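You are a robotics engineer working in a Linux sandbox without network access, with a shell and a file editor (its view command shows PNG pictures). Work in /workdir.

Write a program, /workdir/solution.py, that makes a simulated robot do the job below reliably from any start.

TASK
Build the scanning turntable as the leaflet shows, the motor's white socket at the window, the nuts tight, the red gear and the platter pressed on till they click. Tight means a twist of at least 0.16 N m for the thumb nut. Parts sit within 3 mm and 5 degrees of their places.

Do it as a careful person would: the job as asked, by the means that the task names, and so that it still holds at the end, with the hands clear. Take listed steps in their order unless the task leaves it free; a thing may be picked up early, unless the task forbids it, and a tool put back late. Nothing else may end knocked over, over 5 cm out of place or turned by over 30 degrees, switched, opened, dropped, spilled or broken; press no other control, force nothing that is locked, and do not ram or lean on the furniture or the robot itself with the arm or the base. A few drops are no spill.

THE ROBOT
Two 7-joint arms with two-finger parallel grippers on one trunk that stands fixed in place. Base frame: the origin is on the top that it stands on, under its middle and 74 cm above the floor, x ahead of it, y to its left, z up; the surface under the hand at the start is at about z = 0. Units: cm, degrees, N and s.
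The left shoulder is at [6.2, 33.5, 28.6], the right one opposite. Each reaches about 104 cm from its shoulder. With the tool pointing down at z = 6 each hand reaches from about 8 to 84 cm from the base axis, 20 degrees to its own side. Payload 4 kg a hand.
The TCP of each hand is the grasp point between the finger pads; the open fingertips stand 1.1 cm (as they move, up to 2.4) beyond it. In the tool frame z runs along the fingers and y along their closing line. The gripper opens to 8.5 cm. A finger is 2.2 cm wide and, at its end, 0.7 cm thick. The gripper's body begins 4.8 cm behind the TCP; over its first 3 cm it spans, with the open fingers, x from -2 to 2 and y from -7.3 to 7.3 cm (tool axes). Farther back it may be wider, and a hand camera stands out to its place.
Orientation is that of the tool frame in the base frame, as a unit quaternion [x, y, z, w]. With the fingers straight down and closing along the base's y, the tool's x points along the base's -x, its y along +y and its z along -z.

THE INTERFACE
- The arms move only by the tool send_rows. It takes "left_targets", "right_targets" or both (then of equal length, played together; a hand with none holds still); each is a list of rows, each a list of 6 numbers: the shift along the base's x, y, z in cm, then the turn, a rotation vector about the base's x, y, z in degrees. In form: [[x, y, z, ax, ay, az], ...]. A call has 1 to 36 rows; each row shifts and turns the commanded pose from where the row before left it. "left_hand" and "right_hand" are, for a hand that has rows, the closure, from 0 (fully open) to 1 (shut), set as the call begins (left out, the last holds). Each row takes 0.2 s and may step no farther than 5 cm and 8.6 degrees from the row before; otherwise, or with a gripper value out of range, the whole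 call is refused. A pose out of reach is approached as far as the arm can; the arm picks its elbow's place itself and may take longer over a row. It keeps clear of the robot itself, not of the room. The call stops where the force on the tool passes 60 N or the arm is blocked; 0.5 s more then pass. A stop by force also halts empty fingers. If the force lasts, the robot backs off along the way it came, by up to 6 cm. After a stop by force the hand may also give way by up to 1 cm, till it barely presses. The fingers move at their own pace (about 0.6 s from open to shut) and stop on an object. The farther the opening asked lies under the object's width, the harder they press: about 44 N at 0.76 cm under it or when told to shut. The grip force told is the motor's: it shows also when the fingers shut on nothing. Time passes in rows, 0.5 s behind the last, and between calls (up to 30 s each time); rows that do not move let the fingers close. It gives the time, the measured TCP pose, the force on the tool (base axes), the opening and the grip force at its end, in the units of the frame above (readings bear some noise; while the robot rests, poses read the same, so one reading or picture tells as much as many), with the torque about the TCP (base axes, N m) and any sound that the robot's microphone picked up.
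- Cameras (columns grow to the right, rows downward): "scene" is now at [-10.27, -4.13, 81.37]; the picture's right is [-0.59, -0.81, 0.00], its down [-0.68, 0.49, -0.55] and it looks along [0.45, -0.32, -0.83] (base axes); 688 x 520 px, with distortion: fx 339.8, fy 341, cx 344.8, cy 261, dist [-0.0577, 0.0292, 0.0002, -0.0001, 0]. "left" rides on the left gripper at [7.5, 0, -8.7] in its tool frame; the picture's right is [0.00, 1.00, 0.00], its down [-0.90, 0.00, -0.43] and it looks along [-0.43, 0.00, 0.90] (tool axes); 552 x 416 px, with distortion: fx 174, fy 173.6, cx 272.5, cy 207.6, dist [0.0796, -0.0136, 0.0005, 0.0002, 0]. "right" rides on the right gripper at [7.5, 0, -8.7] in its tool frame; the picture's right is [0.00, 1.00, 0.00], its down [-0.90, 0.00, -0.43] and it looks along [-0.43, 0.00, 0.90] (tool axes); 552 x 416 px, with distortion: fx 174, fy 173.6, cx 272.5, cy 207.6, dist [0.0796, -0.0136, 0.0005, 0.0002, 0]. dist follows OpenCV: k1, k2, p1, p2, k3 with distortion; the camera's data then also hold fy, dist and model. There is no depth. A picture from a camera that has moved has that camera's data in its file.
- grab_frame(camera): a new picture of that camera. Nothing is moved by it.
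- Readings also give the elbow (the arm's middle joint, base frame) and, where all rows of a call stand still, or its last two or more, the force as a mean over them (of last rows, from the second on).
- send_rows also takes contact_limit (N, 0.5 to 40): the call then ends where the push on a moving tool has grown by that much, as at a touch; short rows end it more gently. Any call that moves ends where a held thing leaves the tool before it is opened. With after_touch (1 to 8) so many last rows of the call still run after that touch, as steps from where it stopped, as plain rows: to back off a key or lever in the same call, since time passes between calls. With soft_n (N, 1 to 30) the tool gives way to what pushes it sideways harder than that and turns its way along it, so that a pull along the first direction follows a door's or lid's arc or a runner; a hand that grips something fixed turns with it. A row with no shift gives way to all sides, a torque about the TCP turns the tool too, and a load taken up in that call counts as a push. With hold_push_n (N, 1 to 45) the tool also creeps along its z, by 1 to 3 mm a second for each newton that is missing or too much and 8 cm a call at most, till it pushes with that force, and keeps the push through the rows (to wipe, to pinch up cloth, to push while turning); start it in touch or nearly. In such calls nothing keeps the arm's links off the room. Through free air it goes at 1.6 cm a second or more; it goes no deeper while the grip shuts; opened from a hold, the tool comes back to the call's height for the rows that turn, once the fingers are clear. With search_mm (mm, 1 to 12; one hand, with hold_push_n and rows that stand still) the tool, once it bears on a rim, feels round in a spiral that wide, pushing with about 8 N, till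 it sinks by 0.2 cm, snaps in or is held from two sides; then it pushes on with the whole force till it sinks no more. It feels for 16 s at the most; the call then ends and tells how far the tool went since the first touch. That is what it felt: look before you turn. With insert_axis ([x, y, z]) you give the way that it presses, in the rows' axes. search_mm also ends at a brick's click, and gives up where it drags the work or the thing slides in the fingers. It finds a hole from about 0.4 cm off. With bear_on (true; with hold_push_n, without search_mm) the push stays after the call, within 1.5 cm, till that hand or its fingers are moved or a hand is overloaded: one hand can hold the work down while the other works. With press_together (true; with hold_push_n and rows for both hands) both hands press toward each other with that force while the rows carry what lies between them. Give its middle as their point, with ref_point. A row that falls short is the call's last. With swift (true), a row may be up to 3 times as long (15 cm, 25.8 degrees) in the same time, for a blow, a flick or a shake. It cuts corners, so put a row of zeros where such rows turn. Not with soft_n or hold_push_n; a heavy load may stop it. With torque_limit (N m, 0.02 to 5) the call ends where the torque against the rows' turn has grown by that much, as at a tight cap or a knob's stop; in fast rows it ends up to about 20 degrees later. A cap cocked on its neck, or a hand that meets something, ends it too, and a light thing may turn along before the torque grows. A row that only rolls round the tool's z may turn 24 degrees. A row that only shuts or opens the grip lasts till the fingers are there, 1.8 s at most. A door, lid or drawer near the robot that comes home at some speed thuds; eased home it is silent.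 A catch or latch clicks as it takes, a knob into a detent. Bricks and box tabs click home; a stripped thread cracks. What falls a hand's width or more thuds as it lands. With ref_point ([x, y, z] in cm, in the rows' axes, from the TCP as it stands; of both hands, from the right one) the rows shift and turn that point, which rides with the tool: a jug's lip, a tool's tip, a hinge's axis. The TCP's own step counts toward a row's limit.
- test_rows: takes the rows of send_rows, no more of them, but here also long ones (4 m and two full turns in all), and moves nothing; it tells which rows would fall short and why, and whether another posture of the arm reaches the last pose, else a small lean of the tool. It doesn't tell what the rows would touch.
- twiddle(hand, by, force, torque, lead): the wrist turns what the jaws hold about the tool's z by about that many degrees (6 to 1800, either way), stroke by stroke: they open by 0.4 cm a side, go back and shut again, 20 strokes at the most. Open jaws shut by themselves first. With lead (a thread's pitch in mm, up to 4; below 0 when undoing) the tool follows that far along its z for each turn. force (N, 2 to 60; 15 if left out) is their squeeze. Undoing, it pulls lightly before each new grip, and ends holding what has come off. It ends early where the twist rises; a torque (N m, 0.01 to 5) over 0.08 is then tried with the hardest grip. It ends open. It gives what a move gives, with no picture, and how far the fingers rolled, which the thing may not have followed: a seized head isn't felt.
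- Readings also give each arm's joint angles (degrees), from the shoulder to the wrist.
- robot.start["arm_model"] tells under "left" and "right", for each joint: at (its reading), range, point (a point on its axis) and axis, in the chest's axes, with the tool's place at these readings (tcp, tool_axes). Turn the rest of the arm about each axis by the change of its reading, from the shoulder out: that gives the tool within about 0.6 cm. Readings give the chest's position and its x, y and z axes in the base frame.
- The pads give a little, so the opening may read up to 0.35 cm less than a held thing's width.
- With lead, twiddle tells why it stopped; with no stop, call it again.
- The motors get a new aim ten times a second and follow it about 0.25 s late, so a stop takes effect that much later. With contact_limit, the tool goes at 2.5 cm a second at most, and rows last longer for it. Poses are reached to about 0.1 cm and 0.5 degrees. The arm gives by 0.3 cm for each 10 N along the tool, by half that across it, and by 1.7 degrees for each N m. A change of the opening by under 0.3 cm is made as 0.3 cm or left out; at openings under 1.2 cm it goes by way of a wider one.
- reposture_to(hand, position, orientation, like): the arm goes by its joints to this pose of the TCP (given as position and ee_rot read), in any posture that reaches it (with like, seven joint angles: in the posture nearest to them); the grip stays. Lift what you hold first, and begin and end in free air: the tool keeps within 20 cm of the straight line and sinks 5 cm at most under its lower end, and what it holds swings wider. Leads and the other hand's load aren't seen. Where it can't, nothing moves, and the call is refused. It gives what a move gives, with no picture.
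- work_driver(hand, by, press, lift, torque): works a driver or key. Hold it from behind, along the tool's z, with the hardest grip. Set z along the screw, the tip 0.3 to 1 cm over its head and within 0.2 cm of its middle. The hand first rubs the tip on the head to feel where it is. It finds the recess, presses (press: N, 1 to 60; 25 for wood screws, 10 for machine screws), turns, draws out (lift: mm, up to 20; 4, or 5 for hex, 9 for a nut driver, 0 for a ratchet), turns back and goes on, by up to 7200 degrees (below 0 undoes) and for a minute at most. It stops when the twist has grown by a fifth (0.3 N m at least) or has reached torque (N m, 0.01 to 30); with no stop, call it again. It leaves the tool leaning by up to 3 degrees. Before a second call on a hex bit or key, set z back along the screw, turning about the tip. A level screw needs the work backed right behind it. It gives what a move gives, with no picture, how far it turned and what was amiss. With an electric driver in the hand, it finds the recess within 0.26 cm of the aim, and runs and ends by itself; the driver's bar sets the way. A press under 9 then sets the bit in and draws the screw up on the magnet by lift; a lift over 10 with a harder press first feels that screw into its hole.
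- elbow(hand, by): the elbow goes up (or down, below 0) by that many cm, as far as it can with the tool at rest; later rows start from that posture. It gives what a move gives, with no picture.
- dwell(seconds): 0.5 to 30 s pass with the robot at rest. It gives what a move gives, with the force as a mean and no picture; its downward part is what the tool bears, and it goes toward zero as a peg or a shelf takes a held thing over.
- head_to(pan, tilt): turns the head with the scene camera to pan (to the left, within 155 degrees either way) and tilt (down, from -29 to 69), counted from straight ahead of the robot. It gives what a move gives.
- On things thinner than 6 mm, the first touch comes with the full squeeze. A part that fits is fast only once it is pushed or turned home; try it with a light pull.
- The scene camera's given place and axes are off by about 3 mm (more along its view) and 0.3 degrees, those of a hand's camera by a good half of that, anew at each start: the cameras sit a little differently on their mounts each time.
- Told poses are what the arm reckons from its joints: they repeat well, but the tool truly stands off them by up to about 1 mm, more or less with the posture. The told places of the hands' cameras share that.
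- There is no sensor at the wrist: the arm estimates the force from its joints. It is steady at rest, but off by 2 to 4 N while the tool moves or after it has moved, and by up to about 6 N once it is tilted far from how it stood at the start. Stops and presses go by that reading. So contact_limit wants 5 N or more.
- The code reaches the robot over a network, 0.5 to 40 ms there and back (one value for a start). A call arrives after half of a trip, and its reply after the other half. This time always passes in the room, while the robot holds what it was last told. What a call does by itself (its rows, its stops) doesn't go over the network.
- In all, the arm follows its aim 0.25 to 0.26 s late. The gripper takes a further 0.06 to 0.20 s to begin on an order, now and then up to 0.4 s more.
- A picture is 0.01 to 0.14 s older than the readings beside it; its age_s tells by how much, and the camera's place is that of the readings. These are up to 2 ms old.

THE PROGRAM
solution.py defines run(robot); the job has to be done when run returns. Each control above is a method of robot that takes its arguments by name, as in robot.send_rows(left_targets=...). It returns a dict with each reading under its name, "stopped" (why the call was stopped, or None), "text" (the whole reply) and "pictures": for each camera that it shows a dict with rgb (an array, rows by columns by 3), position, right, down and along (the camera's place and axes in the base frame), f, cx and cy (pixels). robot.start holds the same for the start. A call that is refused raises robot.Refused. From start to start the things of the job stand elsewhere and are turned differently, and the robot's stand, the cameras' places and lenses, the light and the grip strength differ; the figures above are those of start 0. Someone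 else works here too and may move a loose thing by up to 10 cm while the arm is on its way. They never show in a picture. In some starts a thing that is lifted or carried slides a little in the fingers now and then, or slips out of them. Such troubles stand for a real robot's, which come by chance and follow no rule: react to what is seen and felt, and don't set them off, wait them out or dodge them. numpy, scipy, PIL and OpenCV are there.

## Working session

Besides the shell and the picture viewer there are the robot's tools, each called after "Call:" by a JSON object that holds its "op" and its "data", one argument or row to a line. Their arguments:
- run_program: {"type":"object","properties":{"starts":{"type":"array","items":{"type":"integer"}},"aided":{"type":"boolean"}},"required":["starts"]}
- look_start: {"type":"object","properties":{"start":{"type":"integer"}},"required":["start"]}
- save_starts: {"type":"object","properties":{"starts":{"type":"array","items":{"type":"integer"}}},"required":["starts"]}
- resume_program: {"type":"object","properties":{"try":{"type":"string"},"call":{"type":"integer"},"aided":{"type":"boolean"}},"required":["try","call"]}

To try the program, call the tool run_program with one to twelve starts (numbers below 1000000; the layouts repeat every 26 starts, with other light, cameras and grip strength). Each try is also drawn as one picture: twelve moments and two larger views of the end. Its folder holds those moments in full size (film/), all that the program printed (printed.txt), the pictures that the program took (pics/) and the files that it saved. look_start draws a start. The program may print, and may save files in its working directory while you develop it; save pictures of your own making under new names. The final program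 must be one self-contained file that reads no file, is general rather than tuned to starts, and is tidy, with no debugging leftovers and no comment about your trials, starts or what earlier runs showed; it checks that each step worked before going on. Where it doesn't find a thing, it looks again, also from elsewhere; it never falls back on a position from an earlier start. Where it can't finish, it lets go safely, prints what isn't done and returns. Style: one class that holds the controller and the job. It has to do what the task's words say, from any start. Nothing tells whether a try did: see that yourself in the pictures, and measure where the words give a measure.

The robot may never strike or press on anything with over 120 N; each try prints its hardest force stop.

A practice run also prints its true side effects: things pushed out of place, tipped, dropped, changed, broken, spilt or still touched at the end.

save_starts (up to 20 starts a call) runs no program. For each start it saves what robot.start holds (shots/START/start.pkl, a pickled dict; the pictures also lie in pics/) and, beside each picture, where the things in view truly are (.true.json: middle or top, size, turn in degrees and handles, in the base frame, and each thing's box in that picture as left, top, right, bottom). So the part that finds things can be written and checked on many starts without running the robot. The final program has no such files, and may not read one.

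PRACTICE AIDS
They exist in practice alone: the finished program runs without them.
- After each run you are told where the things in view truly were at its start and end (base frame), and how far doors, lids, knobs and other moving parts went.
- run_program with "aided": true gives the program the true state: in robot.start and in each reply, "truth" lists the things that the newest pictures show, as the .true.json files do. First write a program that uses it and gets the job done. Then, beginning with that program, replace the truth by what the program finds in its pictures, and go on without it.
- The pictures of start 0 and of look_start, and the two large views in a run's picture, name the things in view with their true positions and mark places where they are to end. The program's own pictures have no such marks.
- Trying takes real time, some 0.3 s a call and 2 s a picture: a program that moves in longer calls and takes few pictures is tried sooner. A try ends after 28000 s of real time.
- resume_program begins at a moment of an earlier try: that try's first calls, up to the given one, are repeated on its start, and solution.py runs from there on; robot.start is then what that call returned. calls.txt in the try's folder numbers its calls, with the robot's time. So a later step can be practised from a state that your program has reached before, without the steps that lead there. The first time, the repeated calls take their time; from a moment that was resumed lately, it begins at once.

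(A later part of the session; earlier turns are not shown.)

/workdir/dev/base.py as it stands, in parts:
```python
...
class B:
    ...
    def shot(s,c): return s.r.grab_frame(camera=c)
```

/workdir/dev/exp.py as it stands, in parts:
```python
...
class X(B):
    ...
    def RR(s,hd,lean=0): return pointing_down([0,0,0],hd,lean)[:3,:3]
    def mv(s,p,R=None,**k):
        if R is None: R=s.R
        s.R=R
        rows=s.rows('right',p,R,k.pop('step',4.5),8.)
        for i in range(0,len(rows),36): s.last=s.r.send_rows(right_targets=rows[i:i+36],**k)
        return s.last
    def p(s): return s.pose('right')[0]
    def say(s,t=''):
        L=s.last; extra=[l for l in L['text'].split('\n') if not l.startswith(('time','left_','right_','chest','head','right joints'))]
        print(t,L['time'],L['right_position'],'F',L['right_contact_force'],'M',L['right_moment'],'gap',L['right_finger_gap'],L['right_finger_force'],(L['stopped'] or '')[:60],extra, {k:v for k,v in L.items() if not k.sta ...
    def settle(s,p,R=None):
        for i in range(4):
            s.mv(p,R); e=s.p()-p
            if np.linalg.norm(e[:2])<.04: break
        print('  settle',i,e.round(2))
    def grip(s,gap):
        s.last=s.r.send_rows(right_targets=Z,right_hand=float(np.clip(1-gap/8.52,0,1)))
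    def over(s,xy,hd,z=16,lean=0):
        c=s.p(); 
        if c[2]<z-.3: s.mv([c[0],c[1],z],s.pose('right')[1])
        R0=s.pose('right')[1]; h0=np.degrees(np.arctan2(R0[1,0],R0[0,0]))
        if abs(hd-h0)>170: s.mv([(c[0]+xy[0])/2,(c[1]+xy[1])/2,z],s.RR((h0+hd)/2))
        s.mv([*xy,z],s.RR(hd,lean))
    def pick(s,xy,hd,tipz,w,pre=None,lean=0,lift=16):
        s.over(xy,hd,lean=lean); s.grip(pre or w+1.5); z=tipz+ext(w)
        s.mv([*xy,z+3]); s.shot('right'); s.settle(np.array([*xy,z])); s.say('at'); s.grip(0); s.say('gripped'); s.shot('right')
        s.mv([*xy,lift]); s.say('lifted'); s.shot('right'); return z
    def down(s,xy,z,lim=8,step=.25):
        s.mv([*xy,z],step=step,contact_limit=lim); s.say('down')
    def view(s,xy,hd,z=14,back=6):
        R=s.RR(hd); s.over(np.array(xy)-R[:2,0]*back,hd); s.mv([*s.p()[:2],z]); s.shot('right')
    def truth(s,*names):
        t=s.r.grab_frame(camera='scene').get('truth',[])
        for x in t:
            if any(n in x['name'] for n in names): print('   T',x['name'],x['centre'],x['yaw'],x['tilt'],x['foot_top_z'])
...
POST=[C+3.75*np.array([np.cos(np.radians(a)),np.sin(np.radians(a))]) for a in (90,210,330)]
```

```bash
cd /workdir; cat dev/p1_geom.py; cat dev/base.py; cat dev/cam.py; cat dev/kin.py; cat dev/mont.py
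```

```text
"""Builds the scanning turntable of the leaflet with a two-armed robot."""
from types import SimpleNamespace

import cv2
import numpy as np
from scipy.ndimage import map_coordinates
from scipy.optimize import least_squares
from scipy.spatial.transform import Rotation

# Lengths are in cm, angles in degrees, forces in N. A pose is a 4 x 4 matrix.

HANDS = ("left", "right")
UP = np.array([0.0, 0.0, 1.0])


# ---------------------------------------------------------------- geometry

def pose(position=(0, 0, 0), rotation=np.eye(3)):
    out = np.eye(4)
    out[:3, :3], out[:3, 3] = rotation, position
    return out


def shift(x=0.0, y=0.0, z=0.0):
    return pose((x, y, z))


def turn(x=0.0, y=0.0, z=0.0):
    """The pose that turns by this rotation vector."""
    return pose(rotation=Rotation.from_rotvec([x, y, z], degrees=True).as_matrix())


def inverse(frame):
    return pose(-frame[:3, :3].T @ frame[:3, 3], frame[:3, :3].T)


def transform(frame, points):
    return np.asarray(points, float) @ frame[:3, :3].T + frame[:3, 3]


def unit(vectors):
    return vectors / np.maximum(np.linalg.norm(vectors, axis=-1, keepdims=True), 1e-9)


def polar(radius, angle, z=0.0):
    angle = np.radians(angle)
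    return np.stack(np.broadcast_arrays(radius * np.cos(angle), radius * np.sin(angle), z), -1)


def bearing(vector):
    return np.degrees(np.arctan2(vector[1], vector[0]))


def wrap(angle, period=360.0):
    return (angle + period / 2) % period - period / 2


def tilt_of(frame):
    return np.degrees(np.arccos(np.clip(frame[2, 2], -1, 1)))


def apart(a, b):
    """The level distance between two poses."""
    return np.linalg.norm(a[:2, 3] - b[:2, 3])


def difference(start, end):
    """The shift and the rotation vector, in base axes, that lead from one pose to another."""
    rotation = Rotation.from_matrix(end[:3, :3] @ start[:3, :3].T)
    return np.r_[end[:3, 3] - start[:3, 3], rotation.as_rotvec(degrees=True)]


def nudged(frame, step):
    """The pose moved by a shift and a rotation vector about its own origin, in base axes."""
    return pose(frame[:3, 3] + step[:3], turn(*step[3:])[:3, :3] @ frame[:3, :3])


def pointing_down(position, heading, lean=0.0):
    """A tool pose with the camera towards the heading; a positive lean lowers the camera."""
    return shift(*position) @ turn(z=heading) @ turn(x=180) @ turn(y=-lean)


# ---------------------------------------------------------------- pictures

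def project(view, points):
    """The pixels at which a view shows these points; far outside if behind the lens."""
    local = transform(inverse(view.pose), points)
    depth = np.maximum(local[..., 2], 1e-3)
    x, y = np.clip(local[..., 0] / depth, -2.2, 2.2), np.clip(local[..., 1] / depth, -1.6, 1.6)
    k1, k2, p1, p2, k3 = view.dist
    r2 = np.minimum(x * x + y * y, 4.5)
    gain = 1 + r2 * (k1 + r2 * (k2 + r2 * k3))
    lens = np.stack([x * gain + 2 * p1 * x * y + p2 * (r2 + 2 * x * x),
                     y * gain + 2 * p2 * x * y + p1 * (r2 + 2 * y * y)], -1)
    return np.where(local[..., 2:] > 0.5, lens * view.focus + view.centre, -99.0)


def sample(image, pixels):
    """The image's values at these pixels, zero outside it."""
    flat = np.float32(pixels).reshape(-1, 2)
    padded = np.resize(flat, (-(-len(flat) // 1024), 1024, 2))
    values = cv2.remap(image, padded, None, cv2.INTER_LINEAR)
    return values.reshape(-1, *image.shape[2:])[:len(flat)].reshape(pixels.shape[:-1] + image.shape[2:])


def grid(frame, half_x, half_y, step):
    """Points on the frame's x-y plane, rows along its y."""
    xs = np.arange(-round(half_x / step), round(half_x / step) + 1) * step
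    ys = np.arange(-round(half_y / step), round(half_y / step) + 1) * step
    return transform(frame, np.stack(np.broadcast_arrays(xs[None], ys[:, None], 0.0), -1))


def ramp(value, low, high):
    """Rises from 0 at low to 1 at high."""
    return np.clip((value - low) / (high - low), 0, 1)
import numpy as np, time
from scipy.spatial.transform import Rotation as Rot
DOWN=np.diag([-1.,1,-1])
def rz(a): return Rot.from_euler('z',a,degrees=True).as_matrix()
def rv(v): return Rot.from_rotvec(v,degrees=True).as_matrix()
class B:
    def __init__(s,robot):
        s.r=robot; s.last=robot.start
        s.cmd={h:s.pose(h) for h in('left','right')}
    def pose(s,h): return np.array(s.last[h+'_position'],float),Rot.from_quat(s.last[h+'_ee_rot']).as_matrix()
    def rows(s,h,p,R,step=4.5,turn=8.):
        p0,R0=s.pose(h)
        d=np.array(p,float)-p0; w=Rot.from_matrix(R@R0.T).as_rotvec(degrees=True)
        n=max(1,int(np.ceil(max(np.linalg.norm(d)/step,np.linalg.norm(w)/turn))))
        return [list(map(float,np.r_[d,w]/n))]*n
    def go(s,h,p,R=None,step=4.5,turn=8.,grip=None,**kw):
        if R is None: R=s.pose(h)[1]
        rows=s.rows(h,p,R,step,turn)
        for i in range(0,len(rows),36):
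            a={h+'_targets':rows[i:i+36]}
            if grip is not None: a[h+'_hand']=grip
            s.last=s.r.send_rows(**a,**kw)
        q,Q=s.pose(h)
        print('go',h,np.round(p,2),'err',np.round(q-p,2),np.round(Rot.from_matrix(Q@R.T).as_rotvec(degrees=True),1),'F',s.last[h+'_contact_force'],'gap',s.last[h+'_finger_gap'],s.last['stopped'],s.last[h+'_joint angles'])
        return s.last
    def shot(s,c): return s.r.grab_frame(camera=c)
import numpy as np, cv2, json, pickle
class Cam:
    def __init__(s,p):
        s.p=np.array(p['position'],float)
        R=np.array([p['right'],p['down'],p['along']],float)
        u,_,vt=np.linalg.svd(R); s.R=u@vt
        s.f=p['f']; s.fy=p.get('fy',p['f']); s.cx=p['cx']; s.cy=p['cy']; s.d=np.array(p.get('dist',[0]*5),float)
        s.K=np.array([[s.f,0,s.cx],[0,s.fy,s.cy],[0,0,1]]); s.rgb=p.get('rgb')
    def proj(s,P):
        P=np.asarray(P,float); q=(P-s.p)@s.R.T
        x=q[...,0]/q[...,2]; y=q[...,1]/q[...,2]; r2=x*x+y*y
        k1,k2,p1,p2,k3=s.d
        g=1+k1*r2+k2*r2*r2+k3*r2**3
        return np.stack([s.f*(x*g+2*p1*x*y+p2*(r2+2*x*x))+s.cx, s.fy*(y*g+p1*(r2+2*y*y)+2*p2*x*y)+s.cy],-1)
    def ray(s,uv):
        uv=np.asarray(uv,float); n=cv2.undistortPointsIter(uv.reshape(-1,1,2),s.K,s.d,None,None,(3,50,1e-9)).reshape(uv.shape)
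        return np.concatenate([n,np.ones(n.shape[:-1]+(1,))],-1)@s.R
    def onz(s,uv,z):
        d=s.ray(uv); return s.p+d*((z-s.p[2])/d[...,2])[...,None]
def load(path):
    p=json.load(open(path.replace('.png','.json'))); p['rgb']=cv2.imread(path)[:,:,::-1].copy(); return Cam(p)
def start(s): return pickle.load(open(f'/workdir/shots/{s}/start.pkl','rb'))
def tri(cams,uvs):
    A=np.zeros((3,3));b=np.zeros(3)
    for c,uv in zip(cams,uvs):
        d=c.ray(np.array(uv,float)); d/=np.linalg.norm(d); M=np.eye(3)-np.outer(d,d); A+=M; b+=M@c.p
    return np.linalg.solve(A,b)
def save(path,rgb,k=1):
    if k!=1: rgb=cv2.resize(rgb,None,fx=k,fy=k,interpolation=cv2.INTER_CUBIC)
    cv2.imwrite(path,rgb[:,:,::-1])
import numpy as np
from scipy.spatial.transform import Rotation as Rot
class Arm:
    def __init__(s,start,h):
        m=start['arm_model'][h]; s.at=np.array(m['at']); s.rng=np.array(m['range'])
        c=np.array(start['chest position']); s.pt=np.array(m['point'])+c; s.ax=np.array(m['axis']); s.ax/=np.linalg.norm(s.ax,axis=1)[:,None]
        s.tcp=np.array(m['tcp'])+c; s.R=np.array(m['tool_axes']).T
    def fk(s,q):
        R=np.eye(3); t=np.zeros(3); pts=[];axs=[]
        Rs=Rot.from_rotvec(s.ax*np.radians(np.array(q)-s.at)[:,None]).as_matrix()
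        for i in range(7):
            pts.append(R@s.pt[i]+t); axs.append(R@s.ax[i])
            t=t+R@(s.pt[i]-Rs[i]@s.pt[i]); R=R@Rs[i]
        return R@s.tcp+t,R@s.R,np.array(pts),np.array(axs)
    def ik(s,p,R,q0,margin=5,it=100):
        q=np.array(q0,float); lo=s.rng[:,0]+margin; hi=s.rng[:,1]-margin
        for k in range(it):
            P,Q,pts,axs=s.fk(q)
            e=np.r_[(p-P)/30,Rot.from_matrix(R@Q.T).as_rotvec()]
            if np.linalg.norm(e)<1e-4: return q
            J=np.vstack([np.cross(axs,P-pts).T/30,axs.T])
            for _ in range(3):
                dq=np.degrees(J.T@np.linalg.solve(J@J.T+1e-3*np.eye(6),e))
                blk=((q<=lo)&(dq<0))|((q>=hi)&(dq>0))
                if not blk.any(): break
                J[:,blk]=0
            dq*=min(1,20/max(abs(dq).max(),1e-9)); q=np.clip(q+dq,lo,hi)
        return None
import sys,cv2,numpy as np
# mont.py out scale cols x0,y0,x1,y1 files...
out,k,cols,box=sys.argv[1],float(sys.argv[2]),int(sys.argv[3]),sys.argv[4]
ims=[]
for f in sys.argv[5:]:
    im=cv2.imread(f)
    if box!='-':
        x0,y0,x1,y1=map(int,box.split(',')); im=im[y0:y1,x0:x1]
    im=cv2.resize(im,None,fx=k,fy=k,interpolation=cv2.INTER_CUBIC if k>1 else cv2.INTER_AREA)
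    cv2.putText(im,f.split('/')[-1][:-4],(3,14),0,.5,(0,255,255),1); ims.append(im)
while len(ims)%cols: ims.append(ims[0]*0)
cv2.imwrite(out,np.vstack([np.hstack(ims[i:i+cols]) for i in range(0,len(ims),cols)]))
```

```bash
cd /workdir; ls v; ls runs/007_start0; sed -n 150,175p runs/007_start0/calls.txt | cut -c1-200; tail -60 runs/007_start0/printed.txt | cut -c1-260
```

```text
a.png
b.png
c.png
leaf0.png
leaf1.png
leaf2.png
scenes0.png
scenes1.png
scenes2.png
scenes3.png
calls.txt
film
film.png
pics
printed.txt
solution.py
150 137.1 s send_rows
151 137.2 s grab_frame
152 139.1 s send_rows
153 139.1 s grab_frame
154 142.0 s send_rows
155 143.5 s send_rows
156 143.5 s grab_frame
157 144.2 s send_rows
158 145.4 s send_rows
159 146.1 s send_rows
160 146.8 s send_rows
161 146.8 s grab_frame
162 148.7 s send_rows
163 148.7 s grab_frame
164 149.6 s send_rows
165 150.3 s send_rows
166 150.3 s grab_frame
167 153.3 s send_rows
168 154.4 s send_rows
169 155.3 s send_rows
170 155.4 s grab_frame
171 156.1 s send_rows
172 156.8 s send_rows
173 157.6 s send_rows
174 158.3 s send_rows
175 159.2 s send_rows
  settle 3 [ 0.02 -0.03  0.02]
at 71.0 [59.34, -23.85, 4.34] F [0.0, 0.1, 0.6] M [0.03, 0.06, 0.0] gap 2.89 0.1  [] {}
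gripped 72.1 [59.34, -23.85, 4.32] F [0.1, 0.1, 0.6] M [0.05, 0.06, 0.0] gap 1.4 44.2  [] {}
lifted 73.4 [59.35, -23.79, 16.02] F [0.8, -1.5, 0.5] M [0.35, 0.16, 0.05] gap 1.4 43.7  [] {}
  settle 3 [ 0.08 -0.01 -0.03]
down 87.1 [46.89, -12.86, 8.42] F [-0.6, 0.3, 1.3] M [0.16, 0.03, 0.04] gap 1.4 43.5 stopped in row 22 (right hand): the force on the tool change ["stopped in row 22 (right hand): the force on the tool changed by as much as was asked; the commanded pose now li
   T turntable base [46.7, -16.7, 5.6] 0.0 0 [1.2, 10.0]
   T nylon spacer [59.2, -28.7, 2.1] 0.0 0 [1.6, 2.6]
   T nylon spacer [46.8, -12.9, 6.2] 90.0 0 [5.7, 6.7]
   T nylon spacer [59.2, -19.1, 2.1] 0.0 0 [1.6, 2.6]
  settle 3 [ 0.08  0.01 -0.03]
at 97.1 [59.4, -19.01, 4.29] F [-0.1, 0.8, 0.1] M [-0.01, 0.04, -0.11] gap 2.89 0.1  [] {}
gripped 98.3 [59.4, -19.03, 4.29] F [0.0, 0.4, -1.0] M [0.0, 0.04, -0.14] gap 1.4 43.3  [] {}
lifted 99.4 [59.17, -19.01, 16.05] F [1.2, 1.1, -0.7] M [-0.04, 0.12, -0.03] gap 1.4 43.3  [] {}
  settle 3 [-0.01 -0.02  0.07]
down 111.3 [43.63, -18.48, 8.32] F [1.0, 0.8, 2.6] M [-0.04, 0.18, 0.25] gap 1.4 44.2 stopped in row 22 (right hand): the force on the tool change ["stopped in row 22 (right hand): the force on the tool changed by as much as was asked; the commanded pose now l
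   T turntable base [46.7, -16.7, 5.6] 0.0 0 [1.2, 10.0]
   T nylon spacer [59.2, -28.7, 2.1] 0.0 0 [1.6, 2.6]
   T nylon spacer [46.8, -12.9, 6.2] 90.0 0 [5.7, 6.7]
   T nylon spacer [43.4, -18.6, 6.2] 5.0 0 [5.7, 6.7]
  settle 3 [-0.04  0.1  -0.1 ]
at 121.0 [59.28, -28.52, 4.22] F [0.6, -0.3, 0.9] M [0.18, 0.14, -0.05] gap 2.92 0.0  [] {}
gripped 122.1 [59.23, -28.64, 4.23] F [0.3, -1.1, 2.2] M [-0.05, 0.16, -0.07] gap 1.4 44.2  [] {}
lifted 123.3 [59.29, -28.57, 16.09] F [0.5, 0.5, -1.2] M [0.01, 0.14, -0.13] gap 1.4 43.5  [] {}
  settle 0 [ 0.01 -0.03 -0.02]
down 129.5 [50.12, -18.52, 12.46] F [0.9, 0.4, 1.7] M [0.05, 0.2, 0.11] gap 0.0 31.4 stopped in row 6 (right hand): the force on the tool changed ["stopped in row 6 (right hand): the force on the tool changed by as much as was asked; the commanded pose now lie
   T turntable base [46.7, -16.7, 5.6] 0.0 0 [1.2, 10.0]
   T nylon spacer [56.5, -25.7, 1.7] 7.0 0 [1.2, 2.2]
   T nylon spacer [46.8, -12.9, 6.2] 90.0 0 [5.7, 6.7]
   T nylon spacer [43.4, -18.6, 6.2] 5.0 0 [5.7, 6.7]
  settle 0 [ 0.02 -0.01  0.06]
at 136.0 [64.61, -23.86, 4.61] F [1.4, -0.1, -0.6] M [0.16, 0.24, -0.03] gap 3.68 0.0  [] {}
gripped 137.1 [64.62, -23.87, 4.61] F [1.5, 0.1, -0.3] M [0.14, 0.26, -0.04] gap 2.2 43.2  [] {}
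lifted 139.1 [64.64, -23.77, 15.96] F [0.1, -0.5, -0.6] M [0.19, 0.06, -0.04] gap 2.2 43.7  [] {}
  settle 1 [-0.04  0.    0.08]
down 148.7 [46.85, -12.86, 12.19] F [0.6, -0.5, 0.8] M [0.26, 0.09, 0.18] gap 2.2 44.1 stopped in row 6 (right hand): the force on the tool changed ["stopped in row 6 (right hand): the force on the tool changed by as much as was asked; the commanded pose now l
   T turntable base [46.7, -16.7, 5.6] 0.0 0 [1.2, 10.0]
   T planet bearing [64.5, -28.7, 2.4] 0.0 0 [2.0, 2.7]
   T planet bearing [46.8, -12.9, 10.0] 90.0 0 [9.6, 10.3]
   T planet bearing [64.5, -19.1, 2.4] 0.0 0 [2.0, 2.7]
  settle 3 [-0.04 -0.07 -0.03]
at 158.3 [64.55, -19.12, 4.52] F [-0.2, -0.2, 0.2] M [0.1, 0.14, -0.14] gap 3.64 0.1  [] {}
gripped 159.2 [64.55, -19.12, 4.51] F [0.1, -0.3, 0.5] M [0.11, 0.18, -0.13] gap 2.2 43.6  [] {}
lifted 160.4 [64.51, -19.01, 16.04] F [0.3, 0.1, -0.7] M [0.15, 0.0, 0.06] gap 2.2 43.8  [] {}
  settle 3 [-0.04  0.04  0.04]
down 169.2 [43.54, -18.54, 12.21] F [0.3, -0.3, 1.5] M [0.16, 0.14, 0.09] gap 2.2 43.8 stopped in row 5 (right hand): the force on the tool changed ["stopped in row 5 (right hand): the force on the tool changed by as much as was asked; the commanded pose now l
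   T turntable base [46.7, -16.7, 5.6] 0.0 0 [1.2, 10.0]
   T planet bearing [64.5, -28.7, 2.4] 0.0 0 [2.0, 2.7]
   T planet bearing [46.8, -12.9, 10.0] 90.0 0 [9.6, 10.3]
   T planet bearing [43.5, -18.5, 10.1] 30.0 0 [9.7, 10.5]
  settle 0 [ 0.    0.03 -0.06]
at 175.7 [64.59, -28.62, 4.49] F [0.4, -0.2, 0.1] M [0.13, 0.08, 0.1] gap 3.68 0.1  [] {}
gripped 176.9 [64.61, -28.62, 4.61] F [0.1, 0.2, -0.4] M [0.07, 0.04, 0.05] gap 2.2 43.9  [] {}
lifted 178.2 [64.59, -28.67, 15.99] F [1.2, -0.2, -0.4] M [0.22, 0.27, 0.18] gap 2.2 43.8  [] {}
  settle 1 [ 0.01  0.02 -0.05]
down 186.0 [50.07, -18.48, 12.21] F [0.5, -0.4, 1.2] M [0.22, 0.03, 0.07] gap 2.2 44.1 stopped in row 6 (right hand): the force on the tool changed ["stopped in row 6 (right hand): the force on the tool changed by as much as was asked; the commanded pose now l
   T turntable base [46.7, -16.7, 5.6] 0.0 0 [1.2, 10.0]
   T planet bearing [50.0, -18.6, 10.0] -30.0 0 [9.6, 10.3]
   T planet bearing [46.8, -12.9, 10.0] 90.0 0 [9.6, 10.3]
   T planet bearing [43.5, -18.5, 10.1] 30.0 0 [9.7, 10.5]
```

View /workdir/start0/pics/000_scene.png

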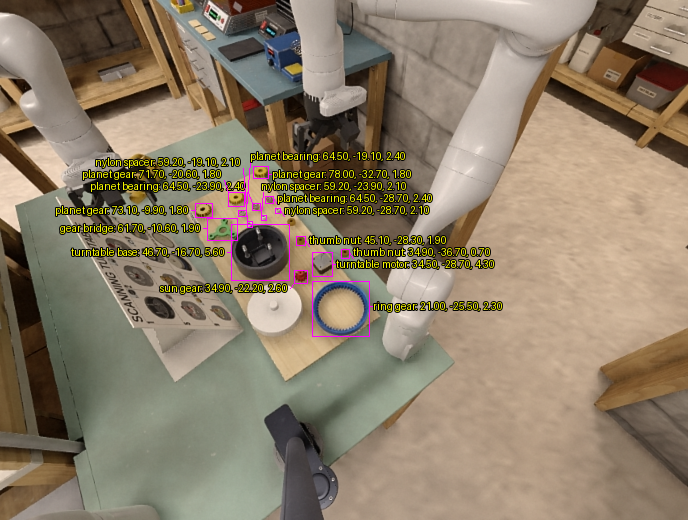

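View /workdir/v/leaf2.png

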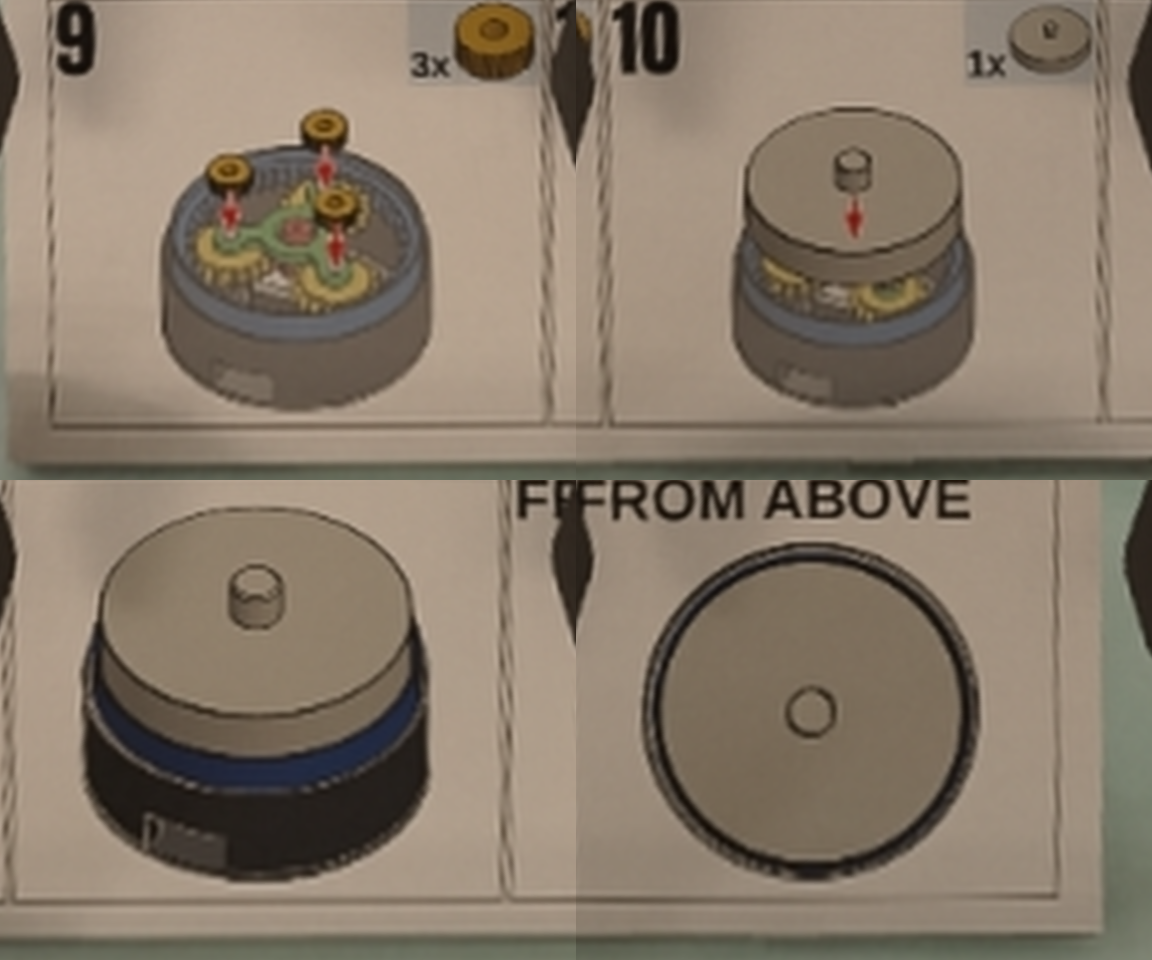

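```bash
cd /workdir; head -30 runs/007_start0/printed.txt | cut -c1-330; sed -n 44,62p runs/007_start0/calls.txt; cat dev/meas.py
```

```text
go left [50 30 42] err [-0.07  0.02  0.01] [-0.1 -0.1  0. ] F [0.8, -0.1, -0.5] gap 8.52 None [-9.4, 19.2, -20.7, 63.7, 6.7, 98.2, 170.6]
go right [ 40 -36  42] err [-0.06  0.02  0.06] [ 0.1 -0.1 -0. ] F [0.5, -0.8, -0.5] gap 8.52 None [111.8, -33.2, 70.9, 83.5, 32.5, 105.5, 145.5]
ready 11.2 [38.05, -33.0, 35.99] F [-0.8, 0.5, 1.8] M [0.06, -0.07, 0.1] gap 8.52 0.1  [] {}
[15.4, 0.8, 15.9, 96.0, -0.1, 83.3, 0.5]
{'stopped': None, 'text': 'right hand would fall short: row 2, 3 (row 2: joint 4 at its end (1 is at the shoulder); short by 10.6 cm and 0.0 degrees; another posture of the arm reaches the last pose)', 'right hand would fall short': 'row 2, 3 (row 2: joint 4 at its end (1 is at the shoulder); short by 10.6 cm and 0.0 degrees; an
{'stopped': None, 'text': 'every row is in reach', 'every row is in reach': '', 'truth': [{'name': 'turntable base', 'centre': [46.7, -16.7, 5.6], 'size': [15.0, 15.0, 8.8], 'yaw': 0.0, 'tilt': 0, 'foot_top_z': [1.2, 10.0]}, {'name': 'turntable motor', 'centre': [34.5, -28.7, 4.3], 'size': [4.2, 4.8, 6.2], 'yaw': 90.0, 'tilt': 0
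  settle 0 [-0.02 -0.01  0.02]
at 15.7 [33.68, -28.62, 6.15] F [1.5, 0.4, 0.6] M [0.01, 0.22, 0.02] gap 5.72 0.0  [] {}
gripped 17.1 [33.67, -28.63, 6.16] F [1.6, 0.9, 0.5] M [-0.02, 0.19, 0.02] gap 4.2 43.7  [] {}
lifted 18.2 [33.69, -28.58, 18.01] F [1.0, -0.3, -3.7] M [0.22, 0.2, -0.06] gap 4.2 43.6  [] {}
  settle 3 [ 0.05 -0.03 -0.07]
down 30.1 [46.81, -15.99, 7.37] F [0.4, 0.4, -1.4] M [0.26, 0.14, 0.03] gap 4.2 43.6 stopped in row 11 (right hand): the force on the tool change ["stopped in row 11 (right hand): the force on the tool changed by as much as was asked; the commanded pose now lies on the row's line, as far along as the tool got"] {}
open 31.6 [46.85, -16.01, 7.38] F [0.4, -0.1, 1.1] M [0.18, 0.07, 0.01] gap 4.97 0.1  [] {}
   T turntable base [46.7, -16.7, 5.6] 0.0 0 [1.2, 10.0]
   T turntable motor [46.7, -17.0, 5.5] 0.0 0 [2.4, 8.6]
  settle 0 [0.02 0.01 0.03]
at 40.4 [35.04, -22.08, 5.1] F [0.4, -0.3, -0.2] M [0.2, 0.1, 0.01] gap 3.2 0.6  [] {}
gripped 41.6 [35.09, -22.1, 5.17] F [0.3, -0.3, 1.9] M [0.1, 0.1, -0.07] gap 1.6 44.2  [] {}
lifted 42.9 [34.99, -22.14, 16.0] F [1.0, 0.5, -1.4] M [0.07, 0.15, -0.01] gap 1.6 43.7  [] {}
  settle 3 [-0.04  0.01  0.02]
down 51.0 [46.9, -16.65, 12.45] F [0.5, -0.6, 0.6] M [0.15, 0.21, -0.02] gap 1.6 43.6 stopped in row 5 (right hand): the force on the tool changed ["stopped in row 5 (right hand): the force on the tool changed by as much as was asked; the commanded pose now lies on the row's line, as far along as the tool got"] {}
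push 53.6 [46.93, -16.62, 12.44] F [-3.1, -3.2, 20.0] M [0.04, 0.39, -0.02] gap 1.6 43.7  [] {}
push 56.1 [46.98, -16.6, 12.43] F [-6.7, -3.9, 35.8] M [-0.03, 0.55, -0.01] gap 1.6 43.9  [] {}
push 58.6 [47.0, -16.59, 12.42] F [-9.5, -5.1, 46.0] M [-0.1, 0.7, -0.02] gap 1.6 43.7  [] {}
   T turntable base [46.7, -16.7, 5.6] 0.0 0 [1.2, 10.0]
   T turntable motor [46.7, -17.0, 5.5] 0.0 0 [2.4, 8.6]
   T sun gear [46.7, -16.7, 7.9] 4.0 0 [6.5, 9.2]
  settle 3 [ 0.02 -0.03  0.02]
at 71.0 [59.34, -23.85, 4.34] F [0.0, 0.1, 0.6] M [0.03, 0.06, 0.0] gap 2.89 0.1  [] {}
gripped 72.1 [59.34, -23.85, 4.32] F [0.1, 0.1, 0.6] M [0.05, 0.06, 0.0] gap 1.4 44.2  [] {}
44 44.0 s send_rows
45 44.7 s send_rows
46 44.7 s grab_frame
47 45.5 s send_rows
48 46.4 s send_rows
49 47.3 s send_rows
50 48.0 s send_rows
51 48.7 s send_rows
52 49.4 s send_rows
53 49.5 s grab_frame
54 51.0 s send_rows
55 51.1 s grab_frame
56 53.6 s send_rows
57 56.1 s send_rows
58 58.6 s send_rows
59 60.5 s send_rows
60 61.2 s send_rows
61 61.2 s grab_frame
62 62.0 s send_rows
from cam import *
from scipy.optimize import least_squares
from scipy.spatial.transform import Rotation as Rot
from scipy.ndimage import map_coordinates, gaussian_filter
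import copy
def corr(c,h):
    d=copy.copy(c); d.p=c.p+h[:3]@c.R; d.R=Rot.from_rotvec(np.radians(h[3:])).as_matrix()@c.R; return d
def circ(x,y,z,r,a): return np.stack([x+r*np.cos(a),y+r*np.sin(a),z+0*a],-1)
def edges(c,P,P2,w,thr=3):
    u=c.proj(P); t=c.proj(P2)-u; t/=np.linalg.norm(t,axis=1)[:,None]; n=np.stack([-t[:,1],t[:,0]],1)
    s=np.arange(-w,w+.01,.25); g=u[:,None]+s[None,:,None]*n[:,None]
    im=gaussian_filter(c.rgb.astype(float),(.6,.6,0))
    v=np.stack([map_coordinates(im[...,k],[g[...,1],g[...,0]],order=3,mode='nearest') for k in range(3)],-1)
    d=np.linalg.norm(np.gradient(v,axis=1),axis=-1)*4
    i=d.argmax(1); ok=(i>0)&(i<len(s)-1)&(d.max(1)>thr)&(u[:,0]>3)&(u[:,0]<548)&(u[:,1]>3)&(u[:,1]<412)&(((P-c.p)@c.R[2])>1)
    i=np.clip(i,1,len(s)-2); k=np.arange(len(u)); a,b,cc=d[k,i-1],d[k,i],d[k,i+1]
    o=s[i]+.25*.5*(a-cc)/np.minimum(a-2*b+cc,-1e-9)
    return u+o[:,None]*n,n,ok
def ortho(c,x,y,z,half,K):
    a=np.arange(-half*K,half*K+1)/K; X,Y=np.meshgrid(x+a,y-a); uv=c.proj(np.stack([X,Y,X*0+z],-1)).astype('f4')
    return cv2.remap(c.rgb,uv[...,0],uv[...,1],cv2.INTER_CUBIC)
def grid(im,half,K):
    im=im.copy(); n=int(half*K)
    for i in range(-int(half*2),int(half*2)+1):
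        L=8 if i%2==0 else 4; p=int(round(n+i*K/2))
        cv2.line(im,(p,n-L),(p,n+L),(0,255,255),1); cv2.line(im,(n-L,p),(n+L,p),(0,255,255),1)
    return im
def fitc(cams,c0,h,fix=(),ws=(4,2.5,1.5,1.5),arc=None):
    c0=np.array(c0,float); a=np.linspace(0,2*np.pi,120,endpoint=False) if arc is None else np.radians(np.linspace(*arc,60))
    cs=[corr(c,h) for c in cams]; free=[i for i in range(4) if i not in fix]
    for w in ws:
        E=[edges(c,circ(*c0,a),circ(*c0,a+.01),w) for c in cs]
        def f(p):
            q=c0.copy(); q[free]=p
            return np.concatenate([((c.proj(circ(*q,a))-u)*n).sum(1)[ok] for c,(u,n,ok) in zip(cs,E)])
        r=least_squares(f,c0[free],loss='cauchy',f_scale=.3); c0[free]=r.x
    return c0.round(3),round(np.median(abs(r.fun)),2),len(r.fun)
def bundle(obs,circles,h0=np.zeros(6),ws=(4,2.5,1.5,1.5),fixz={}):
    C=np.array(circles,float); h=h0.copy(); a=np.linspace(0,2*np.pi,90,endpoint=False)
    for w in ws:
        E=[edges(corr(c,h),circ(*C[k],a),circ(*C[k],a+.01),w) for c,k in obs]
        def f(p):
            h=p[:6]; Q=p[6:].reshape(-1,4)
            return np.concatenate([((corr(c,h).proj(circ(*Q[k],a))-u)*n).sum(1)[ok] for (c,k),(u,n,ok) in zip(obs,E)]+[h/[.2,.2,.3,.2,.2,.2]*.2]+[[(Q[k,2]-z)*30] for k,z in fixz.items() for _ in range(20)])
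        r=least_squares(f,np.r_[h,C.ravel()],loss='cauchy',f_scale=.3); h=r.x[:6]; C=r.x[6:].reshape(-1,4)
    return h,C,np.median(abs(r.fun))
```

```bash
cd /workdir; cat > solution.py <<'E'
import sys; sys.path.insert(0,'/workdir/dev')
from exp import *
def run(robot):
    b=X(robot)
    b.last=robot.send_rows(right_targets=Z); b.R=b.RR(90); b.say('begin')
    for f in (5,10,15,25,35):
        b.last=robot.send_rows(right_targets=Z*8,hold_push_n=f); b.say('push %d'%f)
    b.shot('right'); b.truth('bearing','base')
E
```

```text
(no output)
```

Call:
{"op": "resume_program", "data": {
  "try": "007_start0",
  "call": 162,
  "aided": true
}}

```text
start 0: the program ran to its end; ended at 160 s after 8 calls; force stops 0; side effects: tt bearing is still touched; picture: runs/008_start0/film.png
truly, at the start (base frame, cm): turntable base middle [46.7, -16.7, 5.6], turned 0.0 degrees; turntable motor middle [34.5, -28.7, 4.3], turned 90.0 degrees; nylon spacer middle [59.2, -28.7, 2.1], turned 0.0 degrees; planet bearing middle [64.5, -28.7, 2.4], turned 0.0 degrees; planet gear middle [78.0, -32.7, 1.8], turned -118.0 degrees; nylon spacer middle [59.2, -23.9, 2.1], turned 0.0 degrees; planet bearing middle [64.5, -23.9, 2.4], turned 0.0 degrees; planet gear middle [71.7, -20.6, 1.8], turned 0.0 degrees; nylon spacer middle [59.2, -19.1, 2.1], turned 0.0 degrees; planet bearing middle [64.5, -19.1, 2.4], turned 0.0 degrees; planet gear middle [73.1, -9.9, 1.8], turned 90.0 degrees; ring gear middle [21.0, -25.5, 2.3], turned 0.0 degrees; gear bridge middle [61.7, -10.6, 1.9], turned 0.0 degrees; sun gear middle [34.9, -22.2, 2.6], turned 0.0 degrees; thumb nut middle [34.9, -36.7, 0.7], turned 65.0 degrees; thumb nut middle [45.1, -28.3, 1.9], turned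 -177.0 degrees
truly, at the end (base frame, cm): turntable base middle [46.7, -16.7, 5.6], turned 0.0 degrees; turntable motor middle [46.7, -17.0, 5.5], turned 0.0 degrees; nylon spacer middle [56.5, -25.7, 1.7], turned 7.0 degrees; planet bearing middle [64.5, -28.7, 2.4], turned 0.0 degrees; planet gear middle [78.0, -32.6, 1.8], turned -118.0 degrees; nylon spacer middle [46.8, -12.9, 6.2], turned 90.0 degrees; planet bearing middle [46.8, -12.9, 7.0], turned 90.0 degrees; planet gear middle [71.7, -20.5, 1.8], turned 0.0 degrees; nylon spacer middle [43.4, -18.6, 6.2], turned 5.0 degrees; planet bearing middle [64.5, -19.1, 2.4], turned 0.0 degrees; planet gear middle [73.1, -9.8, 1.8], turned 90.0 degrees; ring gear middle [21.0, -25.5, 2.3], turned 0.0 degrees; gear bridge middle [61.7, -10.6, 1.9], turned 0.0 degrees; sun gear middle [46.8, -16.7, 7.9], turned 4.0 degrees; thumb nut middle [34.9, -36.7, 0.7], turned 65.0 degrees; thumb nut middle [45.1, -28.3, 1.9], turned -177.0 degrees
begin 149.4 [46.84, -12.88, 12.19] F [0.5, -0.6, 0.4] M [0.26, 0.1, 0.18] gap 2.2 44.4  [] {}
push 5 151.5 [46.84, -12.89, 12.19] F [0.8, 0.6, 4.0] M [0.28, 0.12, 0.17] gap 2.2 44.0  [] {}
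push 10 153.6 [46.84, -12.89, 12.19] F [-0.9, -0.5, 10.0] M [0.27, 0.15, 0.17] gap 2.2 43.5  [] {}
push 15 155.7 [46.86, -12.91, 12.13] F [-2.2, -1.5, 14.8] M [0.26, 0.16, 0.17] gap 2.2 43.4  [] {}
push 25 157.9 [46.86, -12.89, 10.95] F [-2.4, -2.3, 18.9] M [0.07, 0.24, 0.06] gap 2.2 44.1  [] {}
push 35 160.0 [46.9, -12.83, 8.76] F [-5.7, -3.7, 28.5] M [0.29, 0.28, 0.03] gap 2.2 43.5  [] {}
   T turntable base [46.7, -16.7, 5.6] 0.0 0 [1.2, 10.0]
   T planet bearing [64.5, -28.7, 2.4] 0.0 0 [2.0, 2.7]
   T planet bearing [46.8, -12.9, 7.0] 90.0 0 [6.7, 7.4]
   T planet bearing [64.5, -19.1, 2.4] 0.0 0 [2.0, 2.7]
```

```bash
cd /workdir
cat > solution.py <<'E'
import sys; sys.path.insert(0,'/workdir/dev')
from exp import *
def push(b,f,n=6,**k):
    b.last=b.r.send_rows(right_targets=Z*n,hold_push_n=f,**k); b.say('push %d'%f)
def run(robot):
    b=X(robot)
    b.last=robot.send_rows(right_targets=Z); b.R=b.RR(90); b.say('begin')
    b.grip(3); b.mv([*b.p()[:2],14]); b.grip(1.1)
    b.settle(np.array([*POST[0],13.2])); b.shot('right'); b.down(POST[0],11); push(b,35,12); b.truth('bearing'); b.mv([*POST[0],15])
    # sun
    b.grip(0); b.over(C,90,z=15); b.mv([*C,12.2]); b.down(C,11)
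    for f in (10,20,30,40): push(b,f); b.truth('sun')
    b.mv([*C,15]); b.view(C,90)
    z=b.pick([56.6,-25.6],-30,1.4,1.4); hd=-30
    xy=POST[2]; b.over(xy,hd); b.settle(np.array([*xy,z+9.2])); b.shot('right')
    b.down(xy,z+4); b.shot('right'); b.grip(2.2); b.mv([*xy,16]); b.truth('base','spacer')
    for k,(y,hd) in ((1,(-19.05,30)),(2,(-28.65,-30))):
        z=b.pick([64.59,y],0,2.05,2.2)
        xy=POST[k]; b.over(xy,hd); b.settle(np.array([*xy,z+8.4])); b.shot('right')
        b.down(xy,z+4); push(b,25,14); b.shot('right'); b.grip(3); b.mv([*xy,16]); b.truth('base','bearing')
    b.view(C,0)
    z=b.pick([71.81,-20.47],0,1.5,4.95)
    xy=POST[0]; b.view(C,90); b.over(xy,90); b.settle(np.array([*xy,z+9.2])); b.shot('right')
    b.down(xy,z+5); b.shot('right'); b.truth('planet gear','sun')
    for f in (10,20,30): push(b,f); b.truth('planet gear','sun')
    b.shot('right'); b.grip(5.8); b.mv([*xy,16]); b.view(C,0); b.truth('planet gear','sun','base')
E
```

```text
(no output)
```

Call:
{"op": "resume_program", "data": {
  "try": "007_start0",
  "call": 162,
  "aided": true
}}

```text
start 0: the program ran to its end; ended at 272 s after 135 calls; force stops 0; side effects: none; picture: runs/009_start0/film.png
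truly, at the start (base frame, cm): turntable base middle [46.7, -16.7, 5.6], turned 0.0 degrees; turntable motor middle [34.5, -28.7, 4.3], turned 90.0 degrees; nylon spacer middle [59.2, -28.7, 2.1], turned 0.0 degrees; planet bearing middle [64.5, -28.7, 2.4], turned 0.0 degrees; planet gear middle [78.0, -32.7, 1.8], turned -118.0 degrees; nylon spacer middle [59.2, -23.9, 2.1], turned 0.0 degrees; planet bearing middle [64.5, -23.9, 2.4], turned 0.0 degrees; planet gear middle [71.7, -20.6, 1.8], turned 0.0 degrees; nylon spacer middle [59.2, -19.1, 2.1], turned 0.0 degrees; planet bearing middle [64.5, -19.1, 2.4], turned 0.0 degrees; planet gear middle [73.1, -9.9, 1.8], turned 90.0 degrees; ring gear middle [21.0, -25.5, 2.3], turned 0.0 degrees; gear bridge middle [61.7, -10.6, 1.9], turned 0.0 degrees; sun gear middle [34.9, -22.2, 2.6], turned 0.0 degrees; thumb nut middle [34.9, -36.7, 0.7], turned 65.0 degrees; thumb nut middle [45.1, -28.3, 1.9], turned -177.0 degrees
truly, at the end (base frame, cm): turntable base middle [46.7, -16.7, 5.6], turned 0.0 degrees; turntable motor middle [46.8, -17.0, 5.5], turned 0.0 degrees; nylon spacer middle [50.0, -18.6, 6.2], turned 6.0 degrees; planet bearing middle [50.0, -18.6, 7.2], turned -30.0 degrees; planet gear middle [78.0, -32.7, 1.8], turned -118.0 degrees; nylon spacer middle [46.8, -13.0, 6.2], turned 91.0 degrees; planet bearing middle [46.8, -13.0, 7.0], turned 91.0 degrees; planet gear middle [46.8, -12.8, 7.7], turned 90.0 degrees; nylon spacer middle [43.4, -18.6, 6.2], turned 5.0 degrees; planet bearing middle [43.5, -18.5, 9.1], turned 30.0 degrees; planet gear middle [73.1, -9.8, 1.8], turned 90.0 degrees; ring gear middle [21.0, -25.5, 2.3], turned 0.0 degrees; gear bridge middle [61.7, -10.6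, 1.9], turned 0.0 degrees; sun gear middle [46.8, -16.7, 7.8], turned 1.0 degrees; thumb nut middle [34.9, -36.7, 0.7], turned 65.0 degrees; thumb nut middle [45.1, -28.3, 1.9], turned -177.0 degrees
the commanded pose now lies on the row's line, as far along as the tool got"] {}
push 25 231.8 [50.07, -18.51, 9.4] F [-3.4, -1.1, 16.0] M [0.09, 0.39, 0.03] gap 2.2 43.5  [] {}
   T turntable base [46.7, -16.7, 5.6] 0.0 0 [1.2, 10.0]
   T planet bearing [50.0, -18.6, 7.2] -30.0 0 [6.9, 7.6]
   T planet bearing [46.8, -12.9, 7.0] 90.0 0 [6.7, 7.4]
   T planet bearing [43.5, -18.6, 9.1] 30.0 1 [8.7, 9.4]
  settle 3 [-0.05 -0.01 -0.06]
at 245.4 [71.76, -20.48, 3.65] F [-0.4, -0.8, -0.7] M [0.34, -0.17, 0.04] gap 6.47 0.1  [] {}
gripped 247.0 [71.84, -20.53, 3.7] F [-0.8, -0.5, -0.8] M [0.25, -0.26, 0.04] gap 4.91 43.8  [] {}
lifted 248.3 [71.85, -20.45, 16.04] F [-0.3, -0.5, -0.1] M [0.14, 0.02, 0.09] gap 4.91 44.3  [] {}
  settle 3 [ 0.04  0.07 -0.  ]
down 260.0 [46.89, -12.78, 10.3] F [1.1, 0.7, 0.3] M [0.11, 0.27, 0.03] gap 4.91 43.3 stopped in row 14 (right hand): the force on the tool change ["stopped in row 14 (right hand): the force on the tool changed by as much as was asked; the commanded pose now lies on the row's line, as far along as the tool got"] {}
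   T planet gear [78.0, -32.7, 1.8] -118.0 0 [1.2, 2.4]
   T planet gear [46.8, -12.9, 8.5] 90.0 2 [7.8, 9.1]
   T planet gear [73.1, -9.8, 1.8] 90.0 0 [1.2, 2.4]
   T sun gear [46.8, -16.7, 7.8] 1.0 0 [6.4, 9.1]
push 10 261.8 [46.91, -12.7, 10.1] F [-0.1, 0.6, 8.6] M [-0.01, 0.31, -0.04] gap 4.91 43.7  [] {}
   T planet gear [78.0, -32.7, 1.8] -118.0 0 [1.2, 2.4]
   T planet gear [46.8, -12.8, 8.3] 90.0 7 [7.4, 9.2]
   T planet gear [73.1, -9.8, 1.8] 90.0 0 [1.2, 2.4]
   T sun gear [46.8, -16.7, 7.8] 1.0 0 [6.4, 9.1]
push 20 263.6 [46.9, -12.68, 9.59] F [-5.1, -0.6, 19.0] M [-0.01, 0.33, 0.04] gap 4.91 44.5  [] {}
   T planet gear [78.0, -32.7, 1.8] -118.0 0 [1.2, 2.4]
   T planet gear [46.8, -12.7, 7.8] 90.0 19 [6.4, 9.2]
   T planet gear [73.1, -9.8, 1.8] 90.0 0 [1.2, 2.4]
   T sun gear [46.8, -16.7, 7.8] 1.0 0 [6.4, 9.1]
push 30 265.3 [46.89, -12.72, 9.41] F [-8.2, -2.1, 29.1] M [-0.03, 0.27, 0.06] gap 4.91 44.0  [] {}
   T planet gear [78.0, -32.7, 1.8] -118.0 0 [1.2, 2.4]
   T planet gear [46.8, -12.8, 7.7] 90.0 22 [6.1, 9.2]
   T planet gear [73.1, -9.8, 1.8] 90.0 0 [1.2, 2.4]
   T sun gear [46.8, -16.7, 7.8] 1.0 0 [6.4, 9.1]
   T turntable base [46.7, -16.7, 5.6] 0.0 0 [1.2, 10.0]
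   T planet gear [78.0, -32.7, 1.8] -118.0 0 [1.2, 2.4]
   T planet gear [46.8, -12.8, 7.7] 90.0 22 [6.1, 9.2]
   T planet gear [73.1, -9.8, 1.8] 90.0 0 [1.2, 2.4]
   T sun gear [46.8, -16.7, 7.8] 1.0 0 [6.4, 9.1]
```

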